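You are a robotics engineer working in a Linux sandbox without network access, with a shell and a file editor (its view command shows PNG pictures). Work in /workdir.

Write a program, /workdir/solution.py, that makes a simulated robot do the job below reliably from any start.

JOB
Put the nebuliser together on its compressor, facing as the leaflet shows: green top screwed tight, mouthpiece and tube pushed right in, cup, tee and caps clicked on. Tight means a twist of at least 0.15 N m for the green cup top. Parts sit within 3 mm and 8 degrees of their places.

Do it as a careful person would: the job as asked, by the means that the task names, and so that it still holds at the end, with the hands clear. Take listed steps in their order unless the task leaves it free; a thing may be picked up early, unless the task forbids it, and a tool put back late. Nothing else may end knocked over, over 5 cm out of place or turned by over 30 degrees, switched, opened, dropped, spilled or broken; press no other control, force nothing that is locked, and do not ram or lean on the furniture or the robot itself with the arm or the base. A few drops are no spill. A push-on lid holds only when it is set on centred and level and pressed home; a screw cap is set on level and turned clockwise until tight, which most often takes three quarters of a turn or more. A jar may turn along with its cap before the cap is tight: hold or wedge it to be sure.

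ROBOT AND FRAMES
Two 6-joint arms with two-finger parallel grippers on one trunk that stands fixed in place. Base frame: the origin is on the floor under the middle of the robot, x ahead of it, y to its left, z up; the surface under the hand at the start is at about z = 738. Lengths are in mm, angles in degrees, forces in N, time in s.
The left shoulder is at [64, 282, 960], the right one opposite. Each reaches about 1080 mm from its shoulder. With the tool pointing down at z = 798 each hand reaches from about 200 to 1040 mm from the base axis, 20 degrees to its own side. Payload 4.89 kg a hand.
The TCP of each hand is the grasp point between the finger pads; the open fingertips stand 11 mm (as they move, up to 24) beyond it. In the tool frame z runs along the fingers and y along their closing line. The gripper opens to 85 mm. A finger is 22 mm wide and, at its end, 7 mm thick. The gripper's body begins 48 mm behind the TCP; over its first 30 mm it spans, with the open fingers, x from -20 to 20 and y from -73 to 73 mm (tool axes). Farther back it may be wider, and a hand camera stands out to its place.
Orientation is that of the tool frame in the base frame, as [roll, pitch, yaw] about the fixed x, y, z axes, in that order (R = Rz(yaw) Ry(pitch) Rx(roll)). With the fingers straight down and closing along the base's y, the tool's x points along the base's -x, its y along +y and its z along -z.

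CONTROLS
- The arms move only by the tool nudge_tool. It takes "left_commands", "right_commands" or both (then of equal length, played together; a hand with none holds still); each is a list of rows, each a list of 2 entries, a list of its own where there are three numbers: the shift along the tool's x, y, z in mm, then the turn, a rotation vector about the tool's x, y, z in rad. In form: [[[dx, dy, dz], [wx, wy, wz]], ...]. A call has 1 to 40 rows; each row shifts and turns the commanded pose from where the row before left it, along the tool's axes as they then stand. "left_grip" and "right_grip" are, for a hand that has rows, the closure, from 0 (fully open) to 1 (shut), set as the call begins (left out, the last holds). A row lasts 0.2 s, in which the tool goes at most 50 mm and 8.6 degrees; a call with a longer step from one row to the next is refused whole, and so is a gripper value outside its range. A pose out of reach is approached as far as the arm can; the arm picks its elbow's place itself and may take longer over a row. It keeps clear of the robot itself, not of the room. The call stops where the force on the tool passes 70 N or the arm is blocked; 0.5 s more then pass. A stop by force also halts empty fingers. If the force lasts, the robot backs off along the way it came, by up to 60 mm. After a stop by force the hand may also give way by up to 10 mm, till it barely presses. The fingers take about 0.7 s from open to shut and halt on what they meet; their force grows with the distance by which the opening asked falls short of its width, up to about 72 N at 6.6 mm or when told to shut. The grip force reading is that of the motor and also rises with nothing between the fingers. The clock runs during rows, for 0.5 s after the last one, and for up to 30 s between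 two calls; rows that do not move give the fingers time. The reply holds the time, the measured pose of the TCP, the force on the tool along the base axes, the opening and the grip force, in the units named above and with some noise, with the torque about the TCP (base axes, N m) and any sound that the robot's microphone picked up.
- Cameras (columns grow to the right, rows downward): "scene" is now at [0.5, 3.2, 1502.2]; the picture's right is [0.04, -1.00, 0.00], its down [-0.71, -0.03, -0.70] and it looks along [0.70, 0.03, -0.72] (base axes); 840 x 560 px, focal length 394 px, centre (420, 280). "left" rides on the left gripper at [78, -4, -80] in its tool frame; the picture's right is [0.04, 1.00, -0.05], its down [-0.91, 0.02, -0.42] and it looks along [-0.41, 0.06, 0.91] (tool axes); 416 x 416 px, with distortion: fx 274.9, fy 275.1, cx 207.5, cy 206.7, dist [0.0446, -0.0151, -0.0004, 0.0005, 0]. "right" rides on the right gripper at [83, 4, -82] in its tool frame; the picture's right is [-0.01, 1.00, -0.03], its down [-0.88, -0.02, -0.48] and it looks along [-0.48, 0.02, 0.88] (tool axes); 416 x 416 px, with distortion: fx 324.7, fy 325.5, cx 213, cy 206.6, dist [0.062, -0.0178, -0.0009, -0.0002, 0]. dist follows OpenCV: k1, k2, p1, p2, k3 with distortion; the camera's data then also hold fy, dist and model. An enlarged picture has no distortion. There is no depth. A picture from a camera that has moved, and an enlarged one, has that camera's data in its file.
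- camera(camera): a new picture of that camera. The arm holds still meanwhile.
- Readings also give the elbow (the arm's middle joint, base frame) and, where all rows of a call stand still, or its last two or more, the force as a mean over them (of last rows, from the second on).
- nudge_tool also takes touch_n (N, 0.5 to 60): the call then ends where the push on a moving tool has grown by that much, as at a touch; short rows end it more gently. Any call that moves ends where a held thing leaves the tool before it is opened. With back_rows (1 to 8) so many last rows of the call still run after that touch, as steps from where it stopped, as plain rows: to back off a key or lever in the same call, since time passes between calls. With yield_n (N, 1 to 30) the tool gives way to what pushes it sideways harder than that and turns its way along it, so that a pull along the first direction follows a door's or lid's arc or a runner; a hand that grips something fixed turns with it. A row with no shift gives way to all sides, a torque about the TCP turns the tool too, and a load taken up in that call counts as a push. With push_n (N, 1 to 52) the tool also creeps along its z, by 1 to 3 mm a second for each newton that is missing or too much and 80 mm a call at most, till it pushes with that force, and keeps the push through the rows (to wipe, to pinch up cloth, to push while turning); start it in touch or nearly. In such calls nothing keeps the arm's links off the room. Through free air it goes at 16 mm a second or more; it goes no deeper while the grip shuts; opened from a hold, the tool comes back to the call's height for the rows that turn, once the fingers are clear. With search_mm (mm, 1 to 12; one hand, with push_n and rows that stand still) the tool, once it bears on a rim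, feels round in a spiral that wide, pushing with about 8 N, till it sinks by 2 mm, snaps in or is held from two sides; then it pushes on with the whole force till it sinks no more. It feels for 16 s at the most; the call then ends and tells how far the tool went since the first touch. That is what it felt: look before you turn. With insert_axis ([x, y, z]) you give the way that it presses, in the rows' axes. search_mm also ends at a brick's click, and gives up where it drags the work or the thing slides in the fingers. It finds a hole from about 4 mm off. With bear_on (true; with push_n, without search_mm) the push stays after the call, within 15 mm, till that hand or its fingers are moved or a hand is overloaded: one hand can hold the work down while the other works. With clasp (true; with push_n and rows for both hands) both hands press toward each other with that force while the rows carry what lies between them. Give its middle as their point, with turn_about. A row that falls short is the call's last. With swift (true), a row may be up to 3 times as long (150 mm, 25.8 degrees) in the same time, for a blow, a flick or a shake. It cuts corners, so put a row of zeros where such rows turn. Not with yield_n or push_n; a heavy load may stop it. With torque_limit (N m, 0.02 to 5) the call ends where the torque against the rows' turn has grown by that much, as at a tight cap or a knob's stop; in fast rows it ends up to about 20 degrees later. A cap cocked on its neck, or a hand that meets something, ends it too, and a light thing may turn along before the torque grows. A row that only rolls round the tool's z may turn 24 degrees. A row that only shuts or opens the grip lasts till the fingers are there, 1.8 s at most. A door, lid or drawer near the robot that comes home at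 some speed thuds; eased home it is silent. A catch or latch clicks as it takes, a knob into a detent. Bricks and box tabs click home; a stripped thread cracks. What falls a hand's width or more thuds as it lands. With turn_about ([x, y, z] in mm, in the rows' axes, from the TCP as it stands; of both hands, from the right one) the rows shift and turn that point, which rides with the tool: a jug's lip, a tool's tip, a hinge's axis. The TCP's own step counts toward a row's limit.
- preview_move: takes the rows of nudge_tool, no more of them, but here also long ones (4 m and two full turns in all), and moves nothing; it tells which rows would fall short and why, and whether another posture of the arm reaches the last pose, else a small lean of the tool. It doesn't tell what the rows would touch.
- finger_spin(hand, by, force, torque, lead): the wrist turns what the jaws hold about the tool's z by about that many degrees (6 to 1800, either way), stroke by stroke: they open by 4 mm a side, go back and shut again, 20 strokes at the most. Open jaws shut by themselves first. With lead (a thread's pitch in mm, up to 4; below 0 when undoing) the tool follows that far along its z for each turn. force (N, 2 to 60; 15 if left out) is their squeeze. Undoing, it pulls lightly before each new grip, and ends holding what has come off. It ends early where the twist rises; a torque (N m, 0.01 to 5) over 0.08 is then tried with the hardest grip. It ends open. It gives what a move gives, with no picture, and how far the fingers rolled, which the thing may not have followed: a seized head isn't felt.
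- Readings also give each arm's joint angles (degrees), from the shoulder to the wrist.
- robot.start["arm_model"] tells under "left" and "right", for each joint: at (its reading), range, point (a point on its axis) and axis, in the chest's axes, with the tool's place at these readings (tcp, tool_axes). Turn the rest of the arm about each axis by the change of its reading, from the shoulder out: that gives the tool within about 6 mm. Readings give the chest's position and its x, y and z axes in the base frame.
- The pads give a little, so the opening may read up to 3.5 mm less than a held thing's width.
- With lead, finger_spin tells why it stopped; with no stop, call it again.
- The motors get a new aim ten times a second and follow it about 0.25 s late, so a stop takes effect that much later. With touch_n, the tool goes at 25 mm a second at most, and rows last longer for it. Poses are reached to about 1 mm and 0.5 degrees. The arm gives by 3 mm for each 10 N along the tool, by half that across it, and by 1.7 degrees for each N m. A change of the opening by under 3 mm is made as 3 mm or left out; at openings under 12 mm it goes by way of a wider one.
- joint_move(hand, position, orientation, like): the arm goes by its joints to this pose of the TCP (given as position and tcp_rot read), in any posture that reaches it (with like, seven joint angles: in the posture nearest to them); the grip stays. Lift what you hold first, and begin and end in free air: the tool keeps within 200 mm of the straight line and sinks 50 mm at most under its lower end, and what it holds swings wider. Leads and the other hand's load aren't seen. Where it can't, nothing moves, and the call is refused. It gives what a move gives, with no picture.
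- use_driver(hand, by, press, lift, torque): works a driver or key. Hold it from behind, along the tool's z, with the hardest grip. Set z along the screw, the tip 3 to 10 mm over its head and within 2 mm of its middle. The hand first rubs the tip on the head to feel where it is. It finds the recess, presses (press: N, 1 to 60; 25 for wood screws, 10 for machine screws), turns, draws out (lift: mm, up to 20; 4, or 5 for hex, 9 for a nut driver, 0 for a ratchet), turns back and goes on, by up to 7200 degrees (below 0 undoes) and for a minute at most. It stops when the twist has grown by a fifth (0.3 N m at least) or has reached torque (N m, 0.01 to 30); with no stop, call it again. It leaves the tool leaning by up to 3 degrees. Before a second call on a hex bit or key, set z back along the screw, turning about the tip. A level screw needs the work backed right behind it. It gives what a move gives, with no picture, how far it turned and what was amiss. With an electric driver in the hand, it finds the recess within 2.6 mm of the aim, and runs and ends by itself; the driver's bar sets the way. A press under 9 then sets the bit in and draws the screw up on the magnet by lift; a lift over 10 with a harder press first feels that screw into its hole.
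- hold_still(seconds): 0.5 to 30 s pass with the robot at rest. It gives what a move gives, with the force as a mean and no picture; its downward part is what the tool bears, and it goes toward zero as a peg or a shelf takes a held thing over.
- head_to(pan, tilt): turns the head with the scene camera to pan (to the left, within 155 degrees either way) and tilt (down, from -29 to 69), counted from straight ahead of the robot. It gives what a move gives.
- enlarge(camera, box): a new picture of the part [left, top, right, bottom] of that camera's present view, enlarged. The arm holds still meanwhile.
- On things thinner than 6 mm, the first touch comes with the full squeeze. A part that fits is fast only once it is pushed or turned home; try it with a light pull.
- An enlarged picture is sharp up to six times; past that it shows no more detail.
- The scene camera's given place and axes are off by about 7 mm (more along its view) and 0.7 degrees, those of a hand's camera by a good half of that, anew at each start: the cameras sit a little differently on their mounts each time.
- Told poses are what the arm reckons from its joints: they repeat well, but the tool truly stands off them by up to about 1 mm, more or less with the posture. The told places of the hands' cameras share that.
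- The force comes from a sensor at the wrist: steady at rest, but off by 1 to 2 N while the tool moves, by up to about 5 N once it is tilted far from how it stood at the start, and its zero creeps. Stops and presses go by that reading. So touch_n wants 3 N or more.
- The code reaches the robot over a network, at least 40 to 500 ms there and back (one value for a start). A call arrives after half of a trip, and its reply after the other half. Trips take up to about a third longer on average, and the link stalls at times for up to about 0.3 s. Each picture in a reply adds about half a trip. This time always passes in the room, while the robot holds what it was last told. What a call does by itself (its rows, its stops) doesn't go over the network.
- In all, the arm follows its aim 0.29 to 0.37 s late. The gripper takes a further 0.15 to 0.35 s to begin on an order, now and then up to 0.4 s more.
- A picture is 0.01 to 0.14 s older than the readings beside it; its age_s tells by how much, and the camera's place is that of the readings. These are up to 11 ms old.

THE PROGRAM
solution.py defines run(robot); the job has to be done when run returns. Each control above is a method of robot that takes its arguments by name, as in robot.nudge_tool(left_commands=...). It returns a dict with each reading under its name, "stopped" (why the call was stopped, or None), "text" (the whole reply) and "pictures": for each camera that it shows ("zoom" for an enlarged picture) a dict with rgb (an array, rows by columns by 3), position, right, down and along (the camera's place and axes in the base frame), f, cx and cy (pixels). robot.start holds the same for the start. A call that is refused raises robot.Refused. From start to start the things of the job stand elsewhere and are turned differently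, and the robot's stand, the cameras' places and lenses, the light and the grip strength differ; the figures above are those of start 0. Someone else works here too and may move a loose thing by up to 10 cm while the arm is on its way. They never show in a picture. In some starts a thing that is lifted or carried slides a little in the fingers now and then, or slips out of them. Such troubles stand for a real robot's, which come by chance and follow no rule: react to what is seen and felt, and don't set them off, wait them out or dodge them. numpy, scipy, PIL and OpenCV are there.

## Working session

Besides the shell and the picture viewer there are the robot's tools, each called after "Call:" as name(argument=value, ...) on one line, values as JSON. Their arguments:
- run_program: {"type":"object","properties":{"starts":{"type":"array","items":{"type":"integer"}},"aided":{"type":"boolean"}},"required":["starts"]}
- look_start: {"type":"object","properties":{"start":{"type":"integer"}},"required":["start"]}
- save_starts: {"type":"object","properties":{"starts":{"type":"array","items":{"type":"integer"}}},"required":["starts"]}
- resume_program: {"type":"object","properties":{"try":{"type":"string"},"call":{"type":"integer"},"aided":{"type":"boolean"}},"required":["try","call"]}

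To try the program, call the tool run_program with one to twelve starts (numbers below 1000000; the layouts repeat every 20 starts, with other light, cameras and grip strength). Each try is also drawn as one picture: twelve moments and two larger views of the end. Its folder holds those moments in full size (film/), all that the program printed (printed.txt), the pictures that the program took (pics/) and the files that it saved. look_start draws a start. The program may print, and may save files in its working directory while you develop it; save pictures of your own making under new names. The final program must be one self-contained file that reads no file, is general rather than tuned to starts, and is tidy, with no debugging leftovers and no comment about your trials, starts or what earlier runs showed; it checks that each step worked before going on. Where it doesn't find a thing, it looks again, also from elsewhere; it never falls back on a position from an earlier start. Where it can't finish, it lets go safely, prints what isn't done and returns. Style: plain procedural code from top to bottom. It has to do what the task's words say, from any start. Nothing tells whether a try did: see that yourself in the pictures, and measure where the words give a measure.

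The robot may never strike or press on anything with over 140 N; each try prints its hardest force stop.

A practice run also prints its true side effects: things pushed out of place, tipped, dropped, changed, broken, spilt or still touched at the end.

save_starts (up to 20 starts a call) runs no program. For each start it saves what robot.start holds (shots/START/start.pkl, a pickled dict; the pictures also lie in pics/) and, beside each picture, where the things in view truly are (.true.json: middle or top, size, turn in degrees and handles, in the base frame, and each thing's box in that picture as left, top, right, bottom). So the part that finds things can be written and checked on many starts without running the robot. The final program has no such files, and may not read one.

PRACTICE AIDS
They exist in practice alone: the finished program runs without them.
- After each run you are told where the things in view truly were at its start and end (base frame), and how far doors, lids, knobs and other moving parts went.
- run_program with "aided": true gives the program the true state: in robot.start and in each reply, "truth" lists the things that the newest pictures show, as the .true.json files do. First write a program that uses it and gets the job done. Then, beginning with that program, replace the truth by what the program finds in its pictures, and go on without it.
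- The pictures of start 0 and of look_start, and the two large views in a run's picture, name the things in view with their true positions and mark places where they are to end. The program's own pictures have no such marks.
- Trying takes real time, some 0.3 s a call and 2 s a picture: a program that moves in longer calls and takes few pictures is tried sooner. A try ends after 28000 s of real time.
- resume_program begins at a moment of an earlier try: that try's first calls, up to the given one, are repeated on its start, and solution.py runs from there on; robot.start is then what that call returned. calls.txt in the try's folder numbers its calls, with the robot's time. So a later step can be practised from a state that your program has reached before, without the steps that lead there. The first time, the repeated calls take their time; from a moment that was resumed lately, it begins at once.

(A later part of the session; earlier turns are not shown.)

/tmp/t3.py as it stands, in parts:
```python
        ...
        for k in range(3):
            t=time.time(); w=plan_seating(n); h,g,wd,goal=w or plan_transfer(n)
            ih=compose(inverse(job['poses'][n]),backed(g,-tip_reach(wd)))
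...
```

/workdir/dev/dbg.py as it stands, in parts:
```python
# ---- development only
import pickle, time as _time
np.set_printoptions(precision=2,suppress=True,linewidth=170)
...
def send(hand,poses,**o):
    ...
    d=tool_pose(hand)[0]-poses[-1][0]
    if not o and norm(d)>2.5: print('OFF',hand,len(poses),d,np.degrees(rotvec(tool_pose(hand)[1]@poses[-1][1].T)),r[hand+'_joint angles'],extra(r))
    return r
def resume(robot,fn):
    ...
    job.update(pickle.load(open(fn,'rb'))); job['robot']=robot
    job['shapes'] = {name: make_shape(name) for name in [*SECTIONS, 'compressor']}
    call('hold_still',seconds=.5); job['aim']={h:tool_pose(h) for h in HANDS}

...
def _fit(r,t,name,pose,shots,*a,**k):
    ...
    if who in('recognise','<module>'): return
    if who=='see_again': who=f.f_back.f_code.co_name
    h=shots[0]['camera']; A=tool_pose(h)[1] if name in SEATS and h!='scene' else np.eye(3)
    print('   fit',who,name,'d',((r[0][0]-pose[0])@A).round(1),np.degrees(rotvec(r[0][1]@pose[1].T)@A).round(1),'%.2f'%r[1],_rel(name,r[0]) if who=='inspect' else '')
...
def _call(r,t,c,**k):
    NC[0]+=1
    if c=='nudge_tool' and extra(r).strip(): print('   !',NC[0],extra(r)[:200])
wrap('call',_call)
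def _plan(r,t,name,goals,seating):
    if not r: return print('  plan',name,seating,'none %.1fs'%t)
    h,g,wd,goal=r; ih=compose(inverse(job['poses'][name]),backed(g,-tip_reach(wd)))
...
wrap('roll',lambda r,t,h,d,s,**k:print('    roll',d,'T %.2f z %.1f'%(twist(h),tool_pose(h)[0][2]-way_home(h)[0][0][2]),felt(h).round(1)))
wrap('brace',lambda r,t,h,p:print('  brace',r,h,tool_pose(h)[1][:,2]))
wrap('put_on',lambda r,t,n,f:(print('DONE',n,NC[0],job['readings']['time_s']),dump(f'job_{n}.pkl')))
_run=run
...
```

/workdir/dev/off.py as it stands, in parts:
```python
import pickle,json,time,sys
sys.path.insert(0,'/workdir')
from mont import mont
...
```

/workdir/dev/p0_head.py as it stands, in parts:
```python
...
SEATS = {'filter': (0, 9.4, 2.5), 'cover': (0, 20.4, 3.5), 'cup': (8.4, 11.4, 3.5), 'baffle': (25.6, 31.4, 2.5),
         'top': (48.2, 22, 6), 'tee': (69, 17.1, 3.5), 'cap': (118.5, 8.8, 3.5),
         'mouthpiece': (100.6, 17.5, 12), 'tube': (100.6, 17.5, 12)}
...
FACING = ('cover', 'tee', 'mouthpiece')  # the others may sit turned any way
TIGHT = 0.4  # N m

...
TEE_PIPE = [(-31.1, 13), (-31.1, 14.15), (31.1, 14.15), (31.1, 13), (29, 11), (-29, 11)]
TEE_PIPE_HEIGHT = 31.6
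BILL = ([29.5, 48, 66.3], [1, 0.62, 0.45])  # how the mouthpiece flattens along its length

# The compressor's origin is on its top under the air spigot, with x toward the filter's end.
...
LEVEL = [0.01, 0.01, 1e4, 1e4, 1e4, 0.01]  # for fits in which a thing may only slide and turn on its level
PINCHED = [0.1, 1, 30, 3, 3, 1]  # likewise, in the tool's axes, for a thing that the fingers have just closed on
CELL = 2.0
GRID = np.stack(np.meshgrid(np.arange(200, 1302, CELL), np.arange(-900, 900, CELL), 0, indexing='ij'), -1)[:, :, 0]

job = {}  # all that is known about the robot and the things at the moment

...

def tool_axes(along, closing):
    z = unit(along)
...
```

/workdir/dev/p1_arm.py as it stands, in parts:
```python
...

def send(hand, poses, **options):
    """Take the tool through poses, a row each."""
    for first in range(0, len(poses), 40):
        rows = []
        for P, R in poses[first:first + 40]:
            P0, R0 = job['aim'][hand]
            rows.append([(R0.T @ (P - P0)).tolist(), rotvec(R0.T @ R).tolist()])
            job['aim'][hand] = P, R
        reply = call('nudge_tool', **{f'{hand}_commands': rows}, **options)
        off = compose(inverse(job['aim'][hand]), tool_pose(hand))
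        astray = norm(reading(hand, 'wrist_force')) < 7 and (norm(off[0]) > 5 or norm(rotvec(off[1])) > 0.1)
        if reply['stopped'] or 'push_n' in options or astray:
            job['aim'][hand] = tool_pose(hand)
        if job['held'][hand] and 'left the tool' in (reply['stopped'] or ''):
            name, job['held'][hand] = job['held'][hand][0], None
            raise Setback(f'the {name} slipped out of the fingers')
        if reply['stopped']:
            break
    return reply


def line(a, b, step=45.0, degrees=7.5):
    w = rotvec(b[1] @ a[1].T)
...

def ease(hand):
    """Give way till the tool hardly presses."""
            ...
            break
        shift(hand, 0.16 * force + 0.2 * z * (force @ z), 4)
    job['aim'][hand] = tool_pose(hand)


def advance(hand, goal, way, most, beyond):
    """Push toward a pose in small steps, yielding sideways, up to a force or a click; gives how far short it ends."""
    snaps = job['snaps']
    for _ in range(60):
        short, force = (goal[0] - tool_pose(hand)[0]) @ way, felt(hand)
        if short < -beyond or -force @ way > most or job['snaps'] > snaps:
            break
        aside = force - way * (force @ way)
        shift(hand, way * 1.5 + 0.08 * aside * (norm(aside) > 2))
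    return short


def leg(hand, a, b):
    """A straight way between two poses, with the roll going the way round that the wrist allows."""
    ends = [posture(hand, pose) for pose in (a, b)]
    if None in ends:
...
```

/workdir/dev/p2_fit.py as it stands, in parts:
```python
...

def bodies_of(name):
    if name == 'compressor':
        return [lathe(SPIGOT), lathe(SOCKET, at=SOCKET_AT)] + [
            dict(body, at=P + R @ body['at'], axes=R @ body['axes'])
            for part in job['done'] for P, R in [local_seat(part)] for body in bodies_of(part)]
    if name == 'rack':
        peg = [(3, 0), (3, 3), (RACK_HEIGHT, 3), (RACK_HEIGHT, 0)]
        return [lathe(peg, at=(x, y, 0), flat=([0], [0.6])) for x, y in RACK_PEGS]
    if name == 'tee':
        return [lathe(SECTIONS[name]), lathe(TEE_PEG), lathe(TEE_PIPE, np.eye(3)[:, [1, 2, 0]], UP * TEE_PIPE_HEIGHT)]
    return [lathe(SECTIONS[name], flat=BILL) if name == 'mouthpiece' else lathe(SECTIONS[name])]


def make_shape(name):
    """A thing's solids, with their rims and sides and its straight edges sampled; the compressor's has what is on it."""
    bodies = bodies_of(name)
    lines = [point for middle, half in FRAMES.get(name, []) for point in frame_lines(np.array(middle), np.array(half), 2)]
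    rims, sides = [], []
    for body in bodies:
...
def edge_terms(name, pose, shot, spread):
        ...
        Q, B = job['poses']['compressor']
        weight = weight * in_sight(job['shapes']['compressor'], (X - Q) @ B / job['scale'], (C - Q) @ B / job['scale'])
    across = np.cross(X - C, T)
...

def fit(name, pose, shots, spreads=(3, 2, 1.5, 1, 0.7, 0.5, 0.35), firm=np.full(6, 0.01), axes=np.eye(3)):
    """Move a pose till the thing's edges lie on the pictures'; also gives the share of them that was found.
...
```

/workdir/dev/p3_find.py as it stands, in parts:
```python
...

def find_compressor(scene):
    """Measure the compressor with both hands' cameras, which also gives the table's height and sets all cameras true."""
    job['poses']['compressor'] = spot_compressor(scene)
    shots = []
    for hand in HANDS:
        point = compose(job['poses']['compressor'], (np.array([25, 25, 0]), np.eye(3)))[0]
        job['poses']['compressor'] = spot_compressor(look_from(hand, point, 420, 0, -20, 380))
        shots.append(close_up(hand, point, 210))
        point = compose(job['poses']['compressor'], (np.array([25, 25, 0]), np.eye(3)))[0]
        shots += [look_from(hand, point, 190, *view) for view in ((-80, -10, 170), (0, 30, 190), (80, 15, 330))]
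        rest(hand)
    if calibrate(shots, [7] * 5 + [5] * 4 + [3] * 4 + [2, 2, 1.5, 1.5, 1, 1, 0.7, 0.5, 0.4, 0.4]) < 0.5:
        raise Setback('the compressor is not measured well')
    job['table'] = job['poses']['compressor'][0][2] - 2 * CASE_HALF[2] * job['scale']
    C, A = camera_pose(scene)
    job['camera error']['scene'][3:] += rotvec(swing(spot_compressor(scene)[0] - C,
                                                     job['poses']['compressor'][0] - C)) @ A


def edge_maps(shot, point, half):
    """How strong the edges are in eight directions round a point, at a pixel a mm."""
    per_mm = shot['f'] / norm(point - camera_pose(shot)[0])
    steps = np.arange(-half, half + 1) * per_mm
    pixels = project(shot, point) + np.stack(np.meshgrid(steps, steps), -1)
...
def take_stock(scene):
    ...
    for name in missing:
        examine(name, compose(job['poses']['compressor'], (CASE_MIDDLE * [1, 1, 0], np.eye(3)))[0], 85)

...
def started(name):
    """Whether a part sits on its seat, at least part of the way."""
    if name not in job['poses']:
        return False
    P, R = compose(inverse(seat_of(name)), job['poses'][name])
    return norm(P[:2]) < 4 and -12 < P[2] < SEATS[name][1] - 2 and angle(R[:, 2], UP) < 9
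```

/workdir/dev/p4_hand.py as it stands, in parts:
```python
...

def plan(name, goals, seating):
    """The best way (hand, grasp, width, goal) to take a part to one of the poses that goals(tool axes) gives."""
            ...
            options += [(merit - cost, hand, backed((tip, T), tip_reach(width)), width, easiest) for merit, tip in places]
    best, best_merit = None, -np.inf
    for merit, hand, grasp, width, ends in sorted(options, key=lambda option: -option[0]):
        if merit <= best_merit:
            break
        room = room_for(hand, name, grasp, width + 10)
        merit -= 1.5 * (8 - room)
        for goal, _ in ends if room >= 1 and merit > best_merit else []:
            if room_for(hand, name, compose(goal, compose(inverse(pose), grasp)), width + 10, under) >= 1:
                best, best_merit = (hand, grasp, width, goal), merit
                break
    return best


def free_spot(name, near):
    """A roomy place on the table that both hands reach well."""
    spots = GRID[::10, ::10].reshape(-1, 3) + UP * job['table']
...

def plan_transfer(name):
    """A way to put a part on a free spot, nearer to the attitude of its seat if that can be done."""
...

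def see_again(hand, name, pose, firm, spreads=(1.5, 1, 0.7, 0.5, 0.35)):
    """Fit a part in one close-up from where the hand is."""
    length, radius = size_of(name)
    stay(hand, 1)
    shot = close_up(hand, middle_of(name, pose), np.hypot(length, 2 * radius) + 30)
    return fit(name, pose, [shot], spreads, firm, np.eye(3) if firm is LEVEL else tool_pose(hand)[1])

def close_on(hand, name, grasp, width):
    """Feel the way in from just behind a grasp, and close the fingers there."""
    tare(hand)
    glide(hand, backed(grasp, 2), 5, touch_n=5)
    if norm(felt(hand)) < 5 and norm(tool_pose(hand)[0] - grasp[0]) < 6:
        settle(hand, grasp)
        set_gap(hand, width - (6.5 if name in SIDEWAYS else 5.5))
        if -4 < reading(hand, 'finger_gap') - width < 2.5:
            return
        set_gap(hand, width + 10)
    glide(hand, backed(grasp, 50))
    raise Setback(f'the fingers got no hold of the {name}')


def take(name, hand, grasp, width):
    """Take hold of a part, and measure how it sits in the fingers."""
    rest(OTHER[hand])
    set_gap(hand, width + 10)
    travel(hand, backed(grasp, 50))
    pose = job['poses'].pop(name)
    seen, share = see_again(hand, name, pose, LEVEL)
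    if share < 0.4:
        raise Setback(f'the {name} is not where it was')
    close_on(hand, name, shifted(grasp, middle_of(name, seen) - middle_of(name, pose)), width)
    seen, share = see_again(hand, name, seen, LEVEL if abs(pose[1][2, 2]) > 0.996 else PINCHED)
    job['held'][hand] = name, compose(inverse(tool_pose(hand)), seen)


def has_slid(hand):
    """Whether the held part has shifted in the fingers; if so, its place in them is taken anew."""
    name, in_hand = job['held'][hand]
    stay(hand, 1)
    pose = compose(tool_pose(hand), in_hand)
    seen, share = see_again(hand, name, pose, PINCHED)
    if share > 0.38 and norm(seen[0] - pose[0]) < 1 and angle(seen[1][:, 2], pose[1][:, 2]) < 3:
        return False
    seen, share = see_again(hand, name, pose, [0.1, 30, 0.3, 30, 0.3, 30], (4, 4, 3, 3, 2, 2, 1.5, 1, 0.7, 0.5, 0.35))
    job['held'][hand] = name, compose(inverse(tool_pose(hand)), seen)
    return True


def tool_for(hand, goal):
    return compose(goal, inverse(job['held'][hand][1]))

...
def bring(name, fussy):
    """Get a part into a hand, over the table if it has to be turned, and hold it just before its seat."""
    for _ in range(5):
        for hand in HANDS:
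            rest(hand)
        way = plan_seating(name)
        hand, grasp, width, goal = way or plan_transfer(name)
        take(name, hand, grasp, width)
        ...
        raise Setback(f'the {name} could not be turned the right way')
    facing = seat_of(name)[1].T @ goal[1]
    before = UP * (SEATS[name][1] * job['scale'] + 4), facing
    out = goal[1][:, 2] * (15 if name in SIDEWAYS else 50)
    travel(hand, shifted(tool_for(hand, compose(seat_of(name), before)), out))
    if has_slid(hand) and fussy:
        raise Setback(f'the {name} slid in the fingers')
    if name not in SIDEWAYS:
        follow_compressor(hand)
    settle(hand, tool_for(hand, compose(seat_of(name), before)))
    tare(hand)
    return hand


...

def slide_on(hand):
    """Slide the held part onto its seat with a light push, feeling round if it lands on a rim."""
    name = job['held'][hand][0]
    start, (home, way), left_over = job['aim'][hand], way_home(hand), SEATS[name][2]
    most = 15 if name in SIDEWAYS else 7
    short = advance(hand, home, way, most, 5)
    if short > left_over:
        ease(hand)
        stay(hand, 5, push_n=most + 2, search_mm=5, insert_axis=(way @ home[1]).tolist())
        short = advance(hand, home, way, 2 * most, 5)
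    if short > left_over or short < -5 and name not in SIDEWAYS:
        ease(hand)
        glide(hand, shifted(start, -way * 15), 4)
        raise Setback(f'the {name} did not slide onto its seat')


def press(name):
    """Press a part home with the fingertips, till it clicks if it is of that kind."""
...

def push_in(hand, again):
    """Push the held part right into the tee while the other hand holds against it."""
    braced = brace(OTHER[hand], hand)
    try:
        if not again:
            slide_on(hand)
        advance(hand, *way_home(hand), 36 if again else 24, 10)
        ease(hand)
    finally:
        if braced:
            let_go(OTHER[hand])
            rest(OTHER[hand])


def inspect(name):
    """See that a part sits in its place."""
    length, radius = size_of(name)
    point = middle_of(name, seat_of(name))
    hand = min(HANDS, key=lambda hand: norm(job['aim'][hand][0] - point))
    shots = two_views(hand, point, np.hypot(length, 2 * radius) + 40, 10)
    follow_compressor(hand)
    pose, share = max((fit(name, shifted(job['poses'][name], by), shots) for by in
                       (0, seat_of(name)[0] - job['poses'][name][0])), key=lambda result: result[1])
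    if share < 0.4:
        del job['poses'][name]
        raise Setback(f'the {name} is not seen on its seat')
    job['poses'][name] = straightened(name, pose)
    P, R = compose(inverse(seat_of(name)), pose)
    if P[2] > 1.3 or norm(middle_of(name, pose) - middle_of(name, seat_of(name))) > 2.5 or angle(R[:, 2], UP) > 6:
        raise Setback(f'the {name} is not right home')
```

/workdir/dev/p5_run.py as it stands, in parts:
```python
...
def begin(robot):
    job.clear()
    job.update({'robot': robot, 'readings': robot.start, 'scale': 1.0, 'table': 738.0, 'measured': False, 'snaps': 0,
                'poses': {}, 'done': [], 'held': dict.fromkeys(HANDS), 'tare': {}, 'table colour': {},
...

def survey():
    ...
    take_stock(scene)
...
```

```bash
cd /workdir && cat > /tmp/e.py <<'E'
import sys; sys.path.insert(0,'/workdir')
from ed import *
rep('p0_head',"'cap': (118.5,","'cap': (119.7,","TIGHT = 0.4  # N m","TIGHT = 0.45  # N m",
"BILL = (","CUP_MARKS = (21.3, 26.3, 31.3)\nBILL = (",
"PINCHED = [0.1, 1, 30, 3, 3, 1]  # likewise, in the tool's axes, for a thing that the fingers have just closed on\n",
"""PINCHED = [0.1, 1, 30, 3, 3, 1]  # likewise, in the tool's axes, for a thing that the fingers have just closed on
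SLID = [0.1, 30, 0.3, 30, 2, 30]  # and for one that has slid between them
FINE = (1.5, 1, 0.7, 0.5, 0.35)  # how far from its edges a fit looks, round by round
COARSE = (6, 6, 5, 4, 3, 2) + FINE
""")
fn('p1_arm','send','''
def send(hand, poses, **options):
    """Take the tool through poses, a row each."""
    while poses:
        rows, batch, poses = [], poses[:40], poses[40:]
        for P, R in batch:
            P0, R0 = job['aim'][hand]
            rows.append([(R0.T @ (P - P0)).tolist(), rotvec(R0.T @ R).tolist()])
            job['aim'][hand] = P, R
        reply = call('nudge_tool', **{f'{hand}_commands': rows}, **options)
        astray = norm(reading(hand, 'wrist_force')) < 7 and apart(job['aim'][hand], tool_pose(hand)) > 8
        if reply['stopped'] or 'push_n' in options or astray:
            job['aim'][hand] = tool_pose(hand)
        if 'left the tool' in (reply['stopped'] or ''):
            if job['held'][hand]:
                name, job['held'][hand] = job['held'][hand][0], None
                raise Setback(f'the {name} slipped out of the fingers')
            poses = batch[np.argmin([apart(pose, job['aim'][hand]) for pose in batch]):] + poses
        elif reply['stopped']:
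            break
    return reply
''')
rep('p0_head','def tool_axes(','''def apart(a, b):
    """How far two poses are from each other, with a degree counting as a mm."""
    return norm(a[0] - b[0]) + np.degrees(norm(rotvec(a[1].T @ b[1])))


def tool_axes(''')
fn('p1_arm','advance','''
def advance(hand, goal, way, most, beyond):
    """Push toward a pose in small steps, yielding sideways, up to a force or a click; gives how far short it ends."""
    snaps = job['snaps']
    for _ in range(60):
        to_go, force = goal[0] - tool_pose(hand)[0], felt(hand)
        short, push = to_go @ way, -force @ way
        if short < -beyond or push > most or job['snaps'] > snaps:
            break
        aside = force + way * push
        trim = 0.08 * aside if norm(aside) > 2 else 0.4 * (to_go - way * short)
        shift(hand, way * (2.5 if 10 < push < most - 10 else 1.5) + trim)
        hold_against()
    return short
''')
rep('p1_arm','def ease(hand):','''def hold_against():
    """Bring a bracing hand back to where it took hold."""
    for hand, place in job['bracing'].items():
        if norm(place - tool_pose(hand)[0]) > 0.6:
            shift(hand, 0.6 * (place - tool_pose(hand)[0]))


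def ease(hand):''',"""        shift(hand, 0.16 * force + 0.2 * z * (force @ z), 4)
""","""        shift(hand, 0.16 * force + 0.2 * z * (force @ z), 4)
""")
fn('p2_fit','bodies_of','''
def bodies_of(name):
    if name == 'compressor':
        return [lathe(SPIGOT), lathe(SOCKET, at=SOCKET_AT)]
    if name == 'rack':
        peg = [(3, 0), (3, 3), (RACK_HEIGHT, 3), (RACK_HEIGHT, 0)]
        return [lathe(peg, at=(x, y, 0), flat=([0], [0.6])) for x, y in RACK_PEGS]
    if name == 'tee':
        return [lathe(SECTIONS[name]), lathe(TEE_PEG), lathe(TEE_PIPE, np.eye(3)[:, [1, 2, 0]], UP * TEE_PIPE_HEIGHT)]
    return [lathe(SECTIONS[name], flat=BILL) if name == 'mouthpiece' else lathe(SECTIONS[name])]


def marks_of(name):
    """Points and directions of the lines that a thing shows besides the edges of its solids."""
    if name == 'cup':
        return [[turn(UP, a) @ [19.5, 0, z], turn(UP, a) @ EY] for z in CUP_MARKS for a in range(0, 360, 8)]
    return [point for middle, half in FRAMES.get(name, []) for point in frame_lines(np.array(middle), np.array(half), 2)]
''')
rep('p2_fit','''def make_shape(name):
    """A thing's solids, with their rims and sides and its straight edges sampled; the compressor's has what is on it."""
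    bodies = bodies_of(name)
    lines = [point for middle, half in FRAMES.get(name, []) for point in frame_lines(np.array(middle), np.array(half), 2)]
''','''def make_shape(name, parts=()):
    """The solids of a thing and of the parts seated on it, with their rims, sides and marks sampled."""
    bodies, lines = bodies_of(name), marks_of(name)
    for part in parts:
        P, R = local_seat(part)
        bodies += [dict(body, at=P + R @ body['at'], axes=R @ body['axes']) for body in bodies_of(part)]
        lines += [[P + R @ point, R @ along] for point, along in marks_of(part)]
''',"in_sight(job['shapes']['compressor'], (X - Q)","in_sight(job['shapes']['built'], (X - Q)",
"spreads=(3, 2, 1.5, 1, 0.7, 0.5, 0.35), firm","spreads=(3, 2) + FINE, firm")
fn('p3_find','find_compressor','''
def find_compressor(scene):
    """Spot the compressor, and take pictures of its top from all round with both hands' cameras."""
    move_compressor(spot_compressor(scene))
    shots = []
    for hand in HANDS:
        move_compressor(spot_compressor(look_from(hand, on_compressor(25, 25, 0), 420, 0, -20, 380)))
        shots.append(close_up(hand, on_compressor(25, 25, 0), 210))
        shots += [look_from(hand, on_compressor(25, 25, 0), 190, *view)
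                  for view in ((-80, -10, 170), (0, 30, 190), (80, 15, 330))]
        rest(hand)
    return shots


def set_cameras_true(scene):
    """Measure the compressor, which also gives the kit's scale, the table's height and the cameras' errors."""
    if calibrate(find_compressor(scene), [7] * 5 + [5] * 4 + [3] * 4 + [2, 2, 1.5, 1.5, 1, 1, 0.7, 0.5, 0.4, 0.4]) < 0.5:
        raise Setback('the compressor is not measured well')
    job['table'] = job['poses']['compressor'][0][2] - 2 * CASE_HALF[2] * job['scale']
    C, A = camera_pose(scene)
    job['camera error']['scene'][3:] += rotvec(swing(spot_compressor(scene)[0] - C,
                                                     job['poses']['compressor'][0] - C)) @ A
''')
fn('p3_find','follow_compressor','''
def on_compressor(*point):
    P, R = job['poses']['compressor']
    return P + R @ point * job['scale']


def move_compressor(pose):
    """Note a new pose of the compressor, and move what sits on it along."""
    for name in [name for name in SEATS if started(name)]:
        job['poses'][name] = compose(pose, compose(inverse(job['poses']['compressor']), job['poses'][name]))
    job['poses']['compressor'] = pose


def follow_compressor(shots):
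    """Measure the compressor anew, together with what sits on it."""
    job['shapes']['compressor'] = make_shape('compressor', [name for name in SEATS if started(name)])
    pose, share = max((fit('compressor', job['poses']['compressor'], shots, spreads, LEVEL)
                       for spreads in (FINE, (3, 3, 2, 2) + FINE, COARSE)), key=lambda result: result[1])
    job['in place'] = share > 0.45
    if not job['in place']:
        raise Setback('the compressor is not where it was')
    move_compressor(pose)


def compressor_view(hand):
    stay(hand, 1)
    point = on_compressor(0, 0, 90) if 'tee' in job['done'] else on_compressor(25, 20, 25)
    shot = close_up(hand, point, 130 if 'tee' in job['done'] else 210)
    shot['balls'] = np.vstack([shot['balls']] + [load_balls(side, tool_pose(side)) for side in HANDS])
    return shot
''')
rep('p3_find',"compose(job['poses']['compressor'], (CASE_MIDDLE * [1, 1, 0], np.eye(3)))[0]","on_compressor(*CASE_MIDDLE[:2], 0)",
"""    if name not in job['poses']:
        return False
""","""    if name in job['done'] or name not in job['poses']:
        return name in job['done']
""")
rep('p4_hand',"def plan(name, goals, seating):",'''def braces(hand, name):
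    """Grasps on the end of the tee's pipe that is opposite a part's seat, the easiest first, with the arm's balls."""
    out, gap = seat_of(name)[1][:, 2], PIPE_WIDTH * job['scale'] + 10
    point = on_compressor(-26 * SIDEWAYS[name], 0, SEATS[name][0])
    level = np.cross(out, UP)
    found = []
    for roll, lean in product((0, 25, -25, 50, -50), (0, 15, 30, 45)):
        T = turn(out, roll) @ turn(level, lean) @ tool_axes(-UP, -level)
        grasp = backed((point, T), tip_reach(gap) - 8)
        room = min(clearance(hand, backed(grasp, back), gap, ('tee', 'mouthpiece', name)) for back in (0, 25, 50))
        if room > 3 and max(rolled(T, out), 0) == 0:
            found.append((grasp, arm_balls(hand, grasp, gap)))
    return sorted(found, key=lambda option: strain(hand, option[0]))


def plan(name, goals, seating):'''.replace(" and max(rolled(T, out), 0) == 0",""),
"""    best, best_merit = None, -np.inf
""","""    helpers = {hand: braces(OTHER[hand], name) for hand in HANDS if seating and name in SIDEWAYS}
    best, best_merit = None, -np.inf
""","""            if room_for(hand, name, compose(goal, compose(inverse(pose), grasp)), width + 10, under) >= 1:
""","""            tool = compose(goal, compose(inverse(pose), grasp))
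            if room_for(hand, name, tool, width + 10, under) < 1:
                continue
            if not helpers or any(ball_gap(balls, arm_balls(hand, tool, width + 10)) > 35 for _, balls in helpers[hand]):
""")
rep('p0_head',"TEE_PIPE_HEIGHT = 31.6\n","TEE_PIPE_HEIGHT = 31.6\nPIPE_WIDTH = 28.3\n")
rep('p5_run',"""    job['arm'] =""","""    job['shapes']['built'] = job['shapes']['compressor']
    job['arm'] =""","'measured': False, 'snaps': 0,","'measured': False,\n                'in place': True, 'snaps': 0, 'bracing': {},",
"job['shapes']['compressor'] = make_shape('compressor')","job['shapes']['built'] = make_shape('compressor', job['done'])")
E
python3 /tmp/e.py
cat > /tmp/t4.py <<'E'
exec(open('/workdir/dev/off.py').read())
j=pickle.load(open('runs/016_start0/job.pkl','rb')); P,R=j['poses']['compressor']; print(yaw_of(R),R.T@(np.array([735,-4,804])-P)/j['scale'])
def setup(s):
    T=load(s); t=T['compressor']; job['table']=t['foot_top_z'][0]; job['scale']=sc=(t['foot_top_z'][1]-t['foot_top_z'][0])/90.3
    find_room(job['lens']['scene']); R=turn(UP,t['yaw'])
    job['poses']['compressor']=np.r_[t['centre'][:2],job['table']+70*sc]-R@[24.3,4,0]*sc,R
    job['aim']={h:resting_pose(h) for h in HANDS}
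    return T
if __name__=='__main__':
  for s in range(20):
    setup(s)
    for n in list(SEATS)[:7]: job['poses'][n]=seat_of(n); job['done'].append(n)
    o=[]
    for n in SIDEWAYS:
        job['poses'][n]=set_on(n,turn(UP,40)@turn(EX,101 if n!='tube' else 90),free_spot(n,np.zeros(3)))
        sys.stdout=open('/dev/null','w'); t=time.time(); w=plan_seating(n); sys.stdout=sys.__stdout__
        o+=[n,[len(braces(h,n)) for h in HANDS]]
        if w:
            h,g,wd,goal=w; tool=compose(goal,compose(inverse(job['poses'][n]),g)); ih=compose(inverse(job['poses'][n]),backed(g,-tip_reach(wd)))
            gaps=[ball_gap(b,arm_balls(h,tool,wd+10)) for _,b in braces(OTHER[h],n)]
            o+=[h,'lean %.0f cam %.1f z %.0f'%(lean_of(tool[1]),tool[1][:,0]@goal[1][:,2],ih[0][2]),sum(np.array(gaps)>35),round(max(gaps)),'%.1fs'%(time.time()-t)]
        job['poses'][n]=seat_of(n); job['done'].append(n)
    print(s,round(yaw_of(job['poses']['compressor'][1])),*o)
E
python3 /tmp/t4.py
```

```text
-108.95416005670565 [24.32  3.87  0.01]
0 -109 mouthpiece [4, 4] left lean 1 cam 1.0 z 36 1 46 0.4s tube [4, 1] right lean 0 cam 1.0 z 48 1 56 0.3s
1 -98 mouthpiece [5, 6] left lean 11 cam 1.0 z 39 2 40 0.3s tube [6, 4] right lean 0 cam 1.0 z 53 3 68 0.5s
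2 143 mouthpiece [6, 6] left lean 1 cam -1.0 z 50 1 37 0.3s tube [0, 5] left lean 0 cam 1.0 z 58 3 77 0.2s
3 107 mouthpiece [6, 4] right lean 11 cam 1.0 z 39 2 42 0.3s tube [2, 6] left lean 0 cam -1.0 z 57 2 42 0.2s
4 -169 mouthpiece [6, 6] left lean 11 cam 1.0 z 39 1 40 0.3s tube [1, 1]
5 -95 mouthpiece [4, 4] left lean 1 cam 1.0 z 37 1 47 0.3s tube [4, 2] right lean 0 cam 1.0 z 53 1 61 0.5s
6 84 mouthpiece [3, 3] right lean 1 cam 1.0 z 36 1 46 0.1s tube [0, 4] left lean 15 cam -1.0 z 67 1 38 0.6s
7 -75 mouthpiece [2, 6] left lean 11 cam 1.0 z 39 2 42 0.2s tube [6, 6] right lean 0 cam 1.0 z 57 4 76 0.5s
8 -106 mouthpiece [4, 4] left lean 1 cam 1.0 z 37 1 47 0.3s tube [4, 2] right lean 0 cam 1.0 z 53 1 61 0.6s
9 -23 mouthpiece [0, 3] tube [4, 4] left lean 15 cam -1.0 z 66 1 37 0.4s
10 -4 mouthpiece [2, 3] tube [6, 6] left lean 0 cam -1.0 z 58 2 42 0.3s
11 -7 mouthpiece [3, 4] right lean 13 cam 1.0 z 32 1 38 0.6s tube [4, 4] right lean 15 cam -1.0 z 67 1 37 0.5s
12 -90 mouthpiece [3, 6] left lean 11 cam 1.0 z 41 2 44 0.3s tube [6, 4] right lean 0 cam 1.0 z 57 4 75 0.4s
13 -106 mouthpiece [5, 6] left lean 11 cam 1.0 z 39 2 40 0.3s tube [6, 1] right lean 0 cam 1.0 z 53 3 68 0.4s
14 -80 mouthpiece [5, 6] left lean 1 cam -1.0 z 48 2 36 0.4s tube [6, 3] right lean 0 cam 1.0 z 56 4 74 0.6s
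15 -173 mouthpiece [4, 4] right lean 1 cam 1.0 z 36 1 46 0.4s tube [3, 2] right lean 15 cam 1.0 z 54 1 38 0.2s
16 -8 mouthpiece [1, 3] left lean 13 cam 1.0 z 30 1 36 2.0s tube [4, 4] left lean 15 cam -1.0 z 65 1 36 0.3s
17 124 mouthpiece [6, 6] right lean 11 cam 1.0 z 40 2 41 0.2s tube [1, 5] left lean 0 cam -1.0 z 54 1 37 0.2s
18 177 mouthpiece [6, 6] right lean 11 cam 1.0 z 41 1 44 0.3s tube [0, 1]
19 -98 mouthpiece [5, 6] left lean 13 cam -1.0 z 34 2 49 0.7s tube [6, 2] right lean 0 cam 1.0 z 54 3 70 0.3s
```

```bash
cd /workdir && cat > /tmp/e.py <<'E'
import sys; sys.path.insert(0,'/workdir')
from ed import *
rep('p1_arm',"""    length, radius = size_of(name)
    solids = [block(middle_of(name, pose), R, [0, 0, length / 2], radius)]
""","""    barrels = np.array([(12.9, 23.3), (20.7, 15.4), (37.9, 10.7)]) * s if name == 'top' else [size_of(name)]
    solids = [block(P + R[:, 2] * length / 2, R, [0, 0, length / 2], radius) for length, radius in barrels]
""")
fn('p4_hand','braces','''
def braces(hand, name):
    """Grasps on the end of the tee's pipe that is opposite a part's seat, the easiest first, with the arm's balls."""
    out, width = seat_of(name)[1][:, 2], PIPE_WIDTH * job['scale']
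    point, across = on_compressor(-27 * SIDEWAYS[name], 0, SEATS[name][0]), np.cross(out, UP)
    found = []
    for roll, (lean, side) in product((0, 20, -20, 40, -40, 60, -60),
                                      ((0, -1), (15, -1), (30, -1), (45, -1), (60, -1), (60, 1), (75, 1))):
        T = turn(out, roll) @ turn(across, lean) @ tool_axes(-UP, across * side)
        grasp = backed((point, T), tip_reach(width) - 7)
        if all(clearance(hand, backed(grasp, back), width + 10, (name,)) > 2 for back in (0, 25, 50)):
            found.append((grasp, arm_balls(hand, grasp, width + 10)))
    return sorted(found, key=lambda option: strain(hand, option[0]))
''')
rep('p4_hand',"""> 35 for _, balls in helpers[hand]):
                best, best_merit""","""> 35 for _, balls in helpers[hand]):
                best, best_merit""")
E
python3 /tmp/e.py; python3 /tmp/t4.py
```

```text
-108.95416005670565 [24.32  3.87  0.01]
0 -109 mouthpiece [19, 40] left lean 1 cam -1.0 z 36 13 56 0.4s tube [25, 7] right lean 0 cam 1.0 z 48 18 66 0.5s
1 -98 mouthpiece [20, 40] left lean 1 cam -1.0 z 37 12 49 0.4s tube [37, 11] left lean 15 cam -1.0 z 53 1 36 0.4s
2 143 mouthpiece [44, 29] left lean 1 cam -1.0 z 41 6 51 0.5s tube [3, 18] left lean 0 cam 1.0 z 58 12 81 0.3s
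3 107 mouthpiece [39, 18] left lean 1 cam -1.0 z 46 1 37 0.3s tube [11, 27] left lean 0 cam -1.0 z 57 13 64 0.4s
4 -169 mouthpiece [40, 44] left lean 1 cam -1.0 z 37 17 57 0.5s tube [5, 3] left lean 15 cam -1.0 z 56 1 36 0.2s
5 -95 mouthpiece [19, 37] left lean 1 cam -1.0 z 37 11 45 0.4s tube [36, 11] left lean 15 cam -1.0 z 53 2 40 0.4s
6 84 mouthpiece [27, 18] right lean 11 cam 1.0 z 38 14 52 0.3s tube [5, 35] right lean 15 cam -1.0 z 52 1 39 0.3s
7 -75 mouthpiece [5, 41] left lean 11 cam -1.0 z 45 2 36 0.3s tube [37, 28] left lean 0 cam -1.0 z 57 1 43 0.5s
8 -106 mouthpiece [33, 42] left lean 1 cam -1.0 z 37 13 57 0.4s tube [36, 6] right lean 0 cam 1.0 z 53 27 73 0.8s
9 -23 mouthpiece [5, 15] right lean 1 cam 1.0 z 36 1 36 0.2s tube [39, 31] left lean 0 cam -1.0 z 48 9 52 0.5s
10 -4 mouthpiece [7, 12] right lean 11 cam 1.0 z 48 1 36 0.2s tube [34, 38] left lean 0 cam -1.0 z 58 17 65 0.5s
11 -7 mouthpiece [13, 17] right lean 11 cam 1.0 z 38 1 36 0.2s tube [38, 33] right lean 0 cam -1.0 z 52 12 56 0.5s
12 -90 mouthpiece [11, 36] left lean 1 cam -1.0 z 40 11 50 0.4s tube [36, 17] left lean 0 cam -1.0 z 63 1 35 0.5s
13 -106 mouthpiece [26, 40] left lean 1 cam -1.0 z 37 14 57 0.4s tube [29, 6] right lean 0 cam 1.0 z 53 21 72 0.7s
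14 -80 mouthpiece [22, 37] left lean 1 cam -1.0 z 39 11 49 0.4s tube [40, 8] left lean 15 cam -1.0 z 56 2 43 0.4s
15 -173 mouthpiece [42, 41] left lean 1 cam -1.0 z 36 15 56 0.5s tube [10, 8] right lean 0 cam 1.0 z 54 3 72 0.3s
16 -8 mouthpiece [5, 14] right lean 1 cam 1.0 z 37 1 50 0.2s tube [32, 36] left lean 0 cam -1.0 z 53 11 57 0.5s
17 124 mouthpiece [43, 28] left lean 1 cam -1.0 z 38 5 44 0.4s tube [5, 20] left lean 0 cam -1.0 z 54 6 59 0.4s
18 177 mouthpiece [39, 41] right lean 11 cam -1.0 z 44 1 35 0.5s tube [2, 3] right lean 0 cam 1.0 z 57 1 53 0.2s
19 -98 mouthpiece [28, 39] left lean 1 cam -1.0 z 38 12 58 0.5s tube [36, 5] right lean 0 cam 1.0 z 54 28 76 0.5s
```

```bash
cd /workdir && cat > /tmp/e.py <<'E'
import sys; sys.path.insert(0,'/workdir')
from ed import *
s=open('/workdir/dev/p4_hand.py').read()
a=s.index("        room = room_for(hand, name, grasp, width + 10)\n        merit -="); b=s.index("    return best\n")
s=s[:a]+'''        room = room_for(hand, name, grasp, width + 10)
        merit -= 1.5 * (8 - room)
        for goal, _ in ends if room >= 1 and merit > best_merit else []:
            tool = compose(goal, compose(inverse(pose), grasp))
            if room_for(hand, name, tool, width + 10, under) >= 1:
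                between = max([0] + [ball_gap(balls, arm_balls(hand, tool, width + 10))
                                     for _, balls in helpers[hand]]) if helpers else 50
                if between > 35 and merit - 0.3 * max(50 - between, 0) > best_merit:
                    best, best_merit = (hand, grasp, width, goal), merit - 0.3 * max(50 - between, 0)
                break
'''+s[b:]
open('/workdir/dev/p4_hand.py','w').write(s)
fn('p4_hand','plan_transfer','''
def plan_righting(name):
    """A way to put a part on a free spot, a quarter turn nearer to upright."""
    P, R = job['poses'][name]
    spot, tip = free_spot(name, P), resting_tip(name, R)
    if name in SIDEWAYS or tip == 0:
        return None
    return plan(name, lambda T: laid_down(name, R, T, 90 if tip > 110 else 0, spot), False)


def plan_fetching(name):
    """A way to put a part on a free spot as it lies, turned so that the work on it can go on from there."""
    P, R = job['poses'][name]
    goals = []
    for goal in laid_down(name, R, pointing_down(), resting_tip(name, R), free_spot(name, P)):
        job['poses'][name] = goal
        if plan_seating(name) or plan_righting(name):
            goals.append(goal)
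    job['poses'][name] = P, R
    way = plan(name, lambda T: goals, False)
    if not way:
        raise Setback(f'no hand can get at the {name}')
    return way
''')
fn('p4_hand','see_again','''
def part_view(hand, name, pose):
    length, radius = size_of(name)
    stay(hand, 1)
    return close_up(hand, middle_of(name, pose), np.hypot(length, 2 * radius) + 30)
''')
fn('p4_hand','close_on','''
def close_on(hand, name, grasp, width):
    """Feel the way in from just behind a grasp, and close the fingers there."""
    tare(hand)
    glide(hand, backed(grasp, 2), 5, touch_n=5)
    if norm(felt(hand)) < 5 and norm(tool_pose(hand)[0] - grasp[0]) < 7:
        settle(hand, grasp)
        set_gap(hand, width - (6.5 if name in SIDEWAYS else 5.5))
        if -4 < reading(hand, 'finger_gap') - width < 2.5:
            return
        set_gap(hand, width + 10)
    glide(hand, backed(grasp, 50))
    raise Setback(f'the fingers got no hold of the {name}')
''')
fn('p4_hand','take','''
def take(name, hand, grasp, width):
    """Take hold of a part, and measure how it sits in the fingers."""
    rest(OTHER[hand])
    set_gap(hand, width + 10)
    travel(hand, backed(grasp, 50))
    pose = job['poses'].pop(name)
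    seen, share = fit(name, pose, [part_view(hand, name, pose)], FINE, LEVEL)
    if share < 0.45:
        raise Setback(f'the {name} is not where it was')
    close_on(hand, name, shifted(grasp, middle_of(name, seen) - middle_of(name, pose)), width)
    freedom = (LEVEL, np.eye(3)) if abs(pose[1][2, 2]) > 0.996 else (PINCHED, grasp[1])
    seen, _ = fit(name, seen, [part_view(hand, name, seen)], FINE, *freedom)
    job['held'][hand] = name, compose(inverse(tool_pose(hand)), seen)
''')
fn('p4_hand','has_slid','''
def has_slid(hand):
    """Whether the held part has shifted much in the fingers. Its place in them is taken anew if another fits better."""
    name, in_hand = job['held'][hand]
    shots = [part_view(hand, name, compose(tool_pose(hand), in_hand))]
    tool = tool_pose(hand)
    pose = compose(tool, in_hand)
    seen, share = pose, fit(name, pose, shots, FINE[-1:])[1]
    for spreads, firm in ((FINE, PINCHED), (COARSE, SLID)):
        other, better = fit(name, pose, shots, spreads, firm, tool[1])
        if better > share + 0.1:
            seen, share = other, better
    job['held'][hand] = name, compose(inverse(tool), seen)
    return share < 0.5 or apart(pose, seen) > 4.5
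''')
rep('p4_hand',"way or plan_transfer(name)","way or plan_righting(name) or plan_fetching(name)",
"""    facing = seat_of(name)[1].T @ goal[1]
    before = UP * (SEATS[name][1] * job['scale'] + 4), facing
    out = goal[1][:, 2] * (15 if name in SIDEWAYS else 50)
    travel(hand, shifted(tool_for(hand, compose(seat_of(name), before)), out))
    if has_slid(hand) and fussy:
        raise Setback(f'the {name} slid in the fingers')
    if name not in SIDEWAYS:
        follow_compressor(hand)
    settle(hand, tool_for(hand, compose(seat_of(name), before)))
    tare(hand)
    return hand
""","""    before = UP * (SEATS[name][1] * job['scale'] + 5), seat_of(name)[1].T @ goal[1]
    out = goal[1][:, 2] * 12
    for away in [out + UP * 60, out] if name in SIDEWAYS else [UP * 50]:
        travel(hand, shifted(tool_for(hand, compose(seat_of(name), before)), away))
        if has_slid(hand) and fussy:
            raise Setback(f'the {name} slid in the fingers')
        follow_compressor([compressor_view(hand)])
    settle(hand, tool_for(hand, compose(seat_of(name), before)))
    tare(hand)
    return hand
""")
fn('p4_hand','slide_on','''
def slide_on(hand):
    """Slide the held part onto its seat with a light push, feeling round if it lands on a rim."""
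    name = job['held'][hand][0]
    start, (home, way), left_over = job['aim'][hand], way_home(hand), SEATS[name][2]
    short = advance(hand, home, way, 7, 5)
    if short > left_over:
        short = advance(hand, home, way, 22 if name in SIDEWAYS else 14, 5)
    if short > left_over:
        ease(hand)
        stay(hand, 5, push_n=12, search_mm=5, insert_axis=(way @ home[1]).tolist())
        short = advance(hand, *way_home(hand), 30 if name in SIDEWAYS else 14, 5)
    if short > left_over or short < -5:
        ease(hand)
        glide(hand, shifted(start, -way * 15), 4)
        raise Setback(f'the {name} did not slide onto its seat')
''')
fn('p4_hand','brace','''
def brace(hand, name):
    """Hold the tee, clear of the other hand, so that the compressor can't slide or tip when a part is pushed in."""
    width = PIPE_WIDTH * job['scale']
    other = arm_balls(OTHER[hand], way_home(OTHER[hand])[0], 40)
    set_gap(hand, width + 10)
    for grasp, _ in sorted(braces(hand, name), key=lambda option: -min(ball_gap(option[1], other), 42)):
        if route(hand, backed(grasp, 50)):
            travel(hand, backed(grasp, 50))
            return close_on(hand, 'tee', grasp, width)
    raise Setback('no hand can hold the tee')
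''')
fn('p4_hand','push_in','''
def push_in(hand, again):
    """Push the held part right into the tee while the other hand holds against it."""
    brace(OTHER[hand], job['held'][hand][0])
    job['bracing'] = {OTHER[hand]: tool_pose(OTHER[hand])[0]}
    try:
        if not again:
            slide_on(hand)
        if advance(hand, *way_home(hand), 28, 5) > 1.5 or again:
            advance(hand, *way_home(hand), 50, 5)
        ease(hand)
    finally:
        job['bracing'] = {}
        let_go(OTHER[hand])
        rest(OTHER[hand])
''')
fn('p4_hand','inspect','''
def inspect(name):
    """See that a part sits in its place."""
    length, radius = size_of(name)
    point = middle_of(name, seat_of(name))
    hand = min(HANDS, key=lambda hand: norm(job['aim'][hand][0] - point))
    shots = two_views(hand, point, 200, 10)
    follow_compressor(shots)
    pose, share = max((fit(name, shifted(job['poses'][name], by), shots) for by in
                       (0, seat_of(name)[0] - job['poses'][name][0])), key=lambda result: result[1])
    if share < 0.4:
        del job['poses'][name]
        raise Setback(f'the {name} is not seen on its seat')
    job['poses'][name] = straightened(name, pose)
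    P, R = compose(inverse(seat_of(name)), pose)
    if P[2] > 1.8 or norm(middle_of(name, pose) - middle_of(name, seat_of(name))) > 2.7 or angle(R[:, 2], UP) > 6:
        raise Setback(f'the {name} is not right home')
'''.replace("    length, radius = size_of(name)\n",""))
rep('p1_arm',"""        shift(hand, 0.16 * force + 0.2 * z * (force @ z), 4)
""","""        shift(hand, 0.16 * force + 0.2 * z * (force @ z), 4)
        hold_against()
""","""    for _ in range(5):
        force, z = felt""","""    for _ in range(8):
        force, z = felt""")
fn('p5_run','survey','''
def survey():
    """Empty the hands and see where everything is."""
    for hand in HANDS:
        if job['held'][hand]:
            put_aside(hand)
    scene = overview()
    if not job['measured']:
        find_room(scene)
        set_cameras_true(scene)
        find_room(scene)
        if 'leaflet' in job['room']:
            middle, axes, half, _ = job['room']['leaflet']
            find_leaflet(wide_view(middle - axes[:, 2] * half[2] - EX * 40))
        find_rack(scene)
        job['measured'] = True
    elif not job['in place']:
        follow_compressor(find_compressor(scene))
    take_stock(scene)
''')
rep('dbg',"    if who=='see_again': who=f.f_back.f_code.co_name\n","",
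"wrap('brace',lambda r,t,h,p:print('  brace',r,h,tool_pose(h)[1][:,2]))","wrap('brace',lambda r,t,h,p:print('  brace',h,tool_pose(h)[1][:,2]@job['poses']['compressor'][1],felt(h)))\nwrap('hold_against',lambda r,t:[print('      push',((seat_of(n)[0]-compose(tool_pose(OTHER[h]),ih)[0])@seat_of(n)[1]).round(1),(felt(OTHER[h])@seat_of(n)[1]).round(),'brace',((tool_pose(h)[0]-p)@seat_of(n)[1]).round(1),(felt(h)@seat_of(n)[1]).round()) for h,p in job['bracing'].items() for n,ih in [job['held'][OTHER[h]]]])",
"norm(d)>2.5: print('OFF'","norm(d)>4 and len(poses)>3 and sys._getframe(1).f_code.co_name=='travel': print('OFF'","import pickle, time","import sys, pickle, time",
"    NC[0]+=1\n","""    NC[0]+=1
    for x in r.get('truth') or []: TR[TN.get(x['name'],x['name'])]=x
""","NC=[0]","""NC=[0]; TR={}
def truths():
    if 'compressor' not in TR: return ''
    c=TR['compressor']
    return 'comp %s %s '%(c['centre'],c.get('yaw'))+' '.join('%s:%s'%(n,(TR[n].get('yaw',0)-c.get('yaw',0))%360) for n in job['done'] if n in TR and n in('cover','cup','top','tee','mouthpiece'))""",
"print('DONE',n,NC[0],job['readings']['time_s'])","print('DONE',n,NC[0],job['readings']['time_s'],truths())",
"    job['shapes'] = {name: make_shape(name) for name in [*SECTIONS, 'compressor']}\n","    job['shapes'] = {name: make_shape(name) for name in [*SECTIONS, 'compressor']}; job['shapes']['built']=make_shape('compressor',job['done'])\n",
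"    if not r: return print('  plan'","    if sys._getframe(3).f_code.co_name=='plan_fetching' and sys._getframe(2).f_code.co_name!='plan_fetching': return\n    if not r: return print('  plan'")
E
python3 /tmp/e.py; python3 /tmp/t4.py | cut -c1-200 | head -21; sed -i 's/w or plan_transfer(n)/w or plan_righting(n) or plan_fetching(n)/' /tmp/t3.py; python3 /tmp/t3.py | grep -v "^  plan"
```

```text
-108.95416005670565 [24.32  3.87  0.01]
0 -109 mouthpiece [19, 40] left lean 1 cam -1.0 z 36 13 56 0.4s tube [25, 7] right lean 0 cam 1.0 z 48 18 66 0.5s
1 -98 mouthpiece [20, 40] left lean 1 cam -1.0 z 40 12 51 0.4s tube [37, 11] right lean 0 cam 1.0 z 53 29 74 0.6s
2 143 mouthpiece [44, 29] left lean 1 cam -1.0 z 41 6 51 0.4s tube [3, 18] left lean 0 cam 1.0 z 58 12 81 0.3s
3 107 mouthpiece [39, 18] right lean 11 cam 1.0 z 39 21 57 0.5s tube [11, 27] left lean 0 cam -1.0 z 57 13 64 0.4s
4 -169 mouthpiece [40, 44] left lean 1 cam -1.0 z 37 17 57 0.5s tube [5, 3] left lean 0 cam 1.0 z 56 1 50 0.3s
5 -95 mouthpiece [19, 37] left lean 1 cam -1.0 z 43 11 50 0.5s tube [36, 11] right lean 0 cam 1.0 z 53 28 73 0.6s
6 84 mouthpiece [27, 18] right lean 11 cam 1.0 z 38 14 52 0.3s tube [5, 35] left lean 15 cam -1.0 z 52 14 58 0.5s
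7 -75 mouthpiece [5, 41] left lean 11 cam 1.0 z 39 23 58 0.4s tube [37, 28] left lean 0 cam -1.0 z 66 2 50 0.6s
8 -106 mouthpiece [33, 42] left lean 1 cam -1.0 z 37 13 57 0.5s tube [36, 6] right lean 0 cam 1.0 z 53 27 73 0.6s
9 -23 mouthpiece [5, 15] right lean 1 cam 1.0 z 39 1 39 0.5s tube [39, 31] left lean 0 cam -1.0 z 48 9 52 0.5s
10 -4 mouthpiece [7, 12] right lean 1 cam 1.0 z 41 1 55 0.2s tube [34, 38] left lean 0 cam -1.0 z 58 17 65 0.6s
11 -7 mouthpiece [13, 17] right lean 1 cam 1.0 z 36 5 56 0.2s tube [38, 33] right lean 0 cam -1.0 z 52 12 56 0.5s
12 -90 mouthpiece [11, 36] left lean 1 cam -1.0 z 43 11 52 0.4s tube [36, 17] right lean 0 cam 1.0 z 57 29 80 0.6s
13 -106 mouthpiece [26, 40] left lean 1 cam -1.0 z 37 14 57 0.4s tube [29, 6] right lean 0 cam 1.0 z 53 21 72 0.5s
14 -80 mouthpiece [22, 37] left lean 1 cam -1.0 z 42 11 52 0.4s tube [40, 8] right lean 0 cam 1.0 z 56 32 79 0.6s
15 -173 mouthpiece [42, 41] left lean 1 cam -1.0 z 36 15 56 0.5s tube [10, 8] right lean 0 cam 1.0 z 54 3 72 0.3s
16 -8 mouthpiece [5, 14] right lean 1 cam 1.0 z 40 1 52 0.2s tube [32, 36] left lean 0 cam -1.0 z 53 11 57 0.5s
17 124 mouthpiece [43, 28] left lean 1 cam -1.0 z 44 5 49 0.5s tube [5, 20] left lean 0 cam -1.0 z 54 6 59 0.4s
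18 177 mouthpiece [39, 41] right lean 1 cam -1.0 z 37 15 58 0.6s tube [2, 3] right lean 0 cam 1.0 z 57 1 53 0.2s
19 -98 mouthpiece [28, 39] left lean 1 cam -1.0 z 38 12 58 0.5s tube [36, 5] right lean 0 cam 1.0 z 54 28 76 0.5s
0 filter seat left lean 0 -> 0 tip [-0.   0.  11.1] room 8.0 0.6s
0 cover seat right lean 0 -> 0 tip [0.  0.  4.3] room 8.0 0.1s
0 cup transfer right lean 38 -> 54 tip [ 0.8 -2.9 21.6] room 5.7 0.3s
0 cup seat left lean 0 -> 0 tip [-0.   0.  16.2] room 8.0 0.6s
0 baffle seat left lean 0 -> 0 tip [-0.   0.  31.6] room 8.0 0.6s
0 top seat left lean 0 -> 0 tip [-0.   0.   1.8] room 8.0 0.3s
0 tee transfer left lean 0 -> 0 tip [ 0.  -4.9 30.8] room 8.0 1.1s
0 tee transfer left lean 60 -> 41 tip [ 0.  -3.5 22.8] room 8.0 0.1s
0 tee seat left lean 0 -> 0 tip [ 0.  -0.  21.4] room 8.0 0.0s
0 cap seat right lean 0 -> 0 tip [-0.  -0.   1.8] room 8.0 0.6s
0 mouthpiece seat right lean 16 -> 5 tip [ 0.  -4.3 39.4] room 8.0 0.2s
0 tube seat right lean 0 -> 1 tip [ 0.2 -7.5 54.2] room 8.0 0.2s
6 filter seat left lean 12 -> 12 tip [ 1.  -0.6 13.1] room 8.0 0.6s
6 cover seat right lean 0 -> 0 tip [0.  0.  4.5] room 8.0 0.1s
6 cup transfer left lean 0 -> 0 tip [ 0.  -7.5 27. ] room 8.0 3.5s
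6 cup transfer left lean 52 -> 38 tip [-0.  -4.6 18.2] room 8.0 0.3s
6 cup seat right lean 0 -> 0 tip [ 0.  -0.  16.1] room 8.0 0.6s
6 baffle seat right lean 0 -> 0 tip [-0.  -0.  31.9] room 8.0 0.6s
6 top seat right lean 0 -> 0 tip [-0.  -0.   1.8] room 8.0 0.3s
6 tee transfer left lean 0 -> 1 tip [ 0.  -4.9 31.1] room 8.0 1.1s
6 tee transfer left lean 52 -> 49 tip [ 0.  -4.5 23.3] room 8.0 0.1s
6 tee seat right lean 0 -> 0 tip [ 0.  -0.  21.7] room 8.0 0.0s
6 cap seat right lean 0 -> 0 tip [-0.  -0.   1.8] room 8.0 0.6s
6 mouthpiece seat right lean 0 -> 1 tip [ 0.  -7.5 45.3] room 8.0 0.2s
6 tube seat right lean 12 -> 9 tip [ 0.2 -7.4 56.7] room 8.0 0.5s
```

```bash
cd /workdir && sh b.sh && python3 -c "import ast;ast.parse(open('solution.py').read())"
```

```text
(no output)
```

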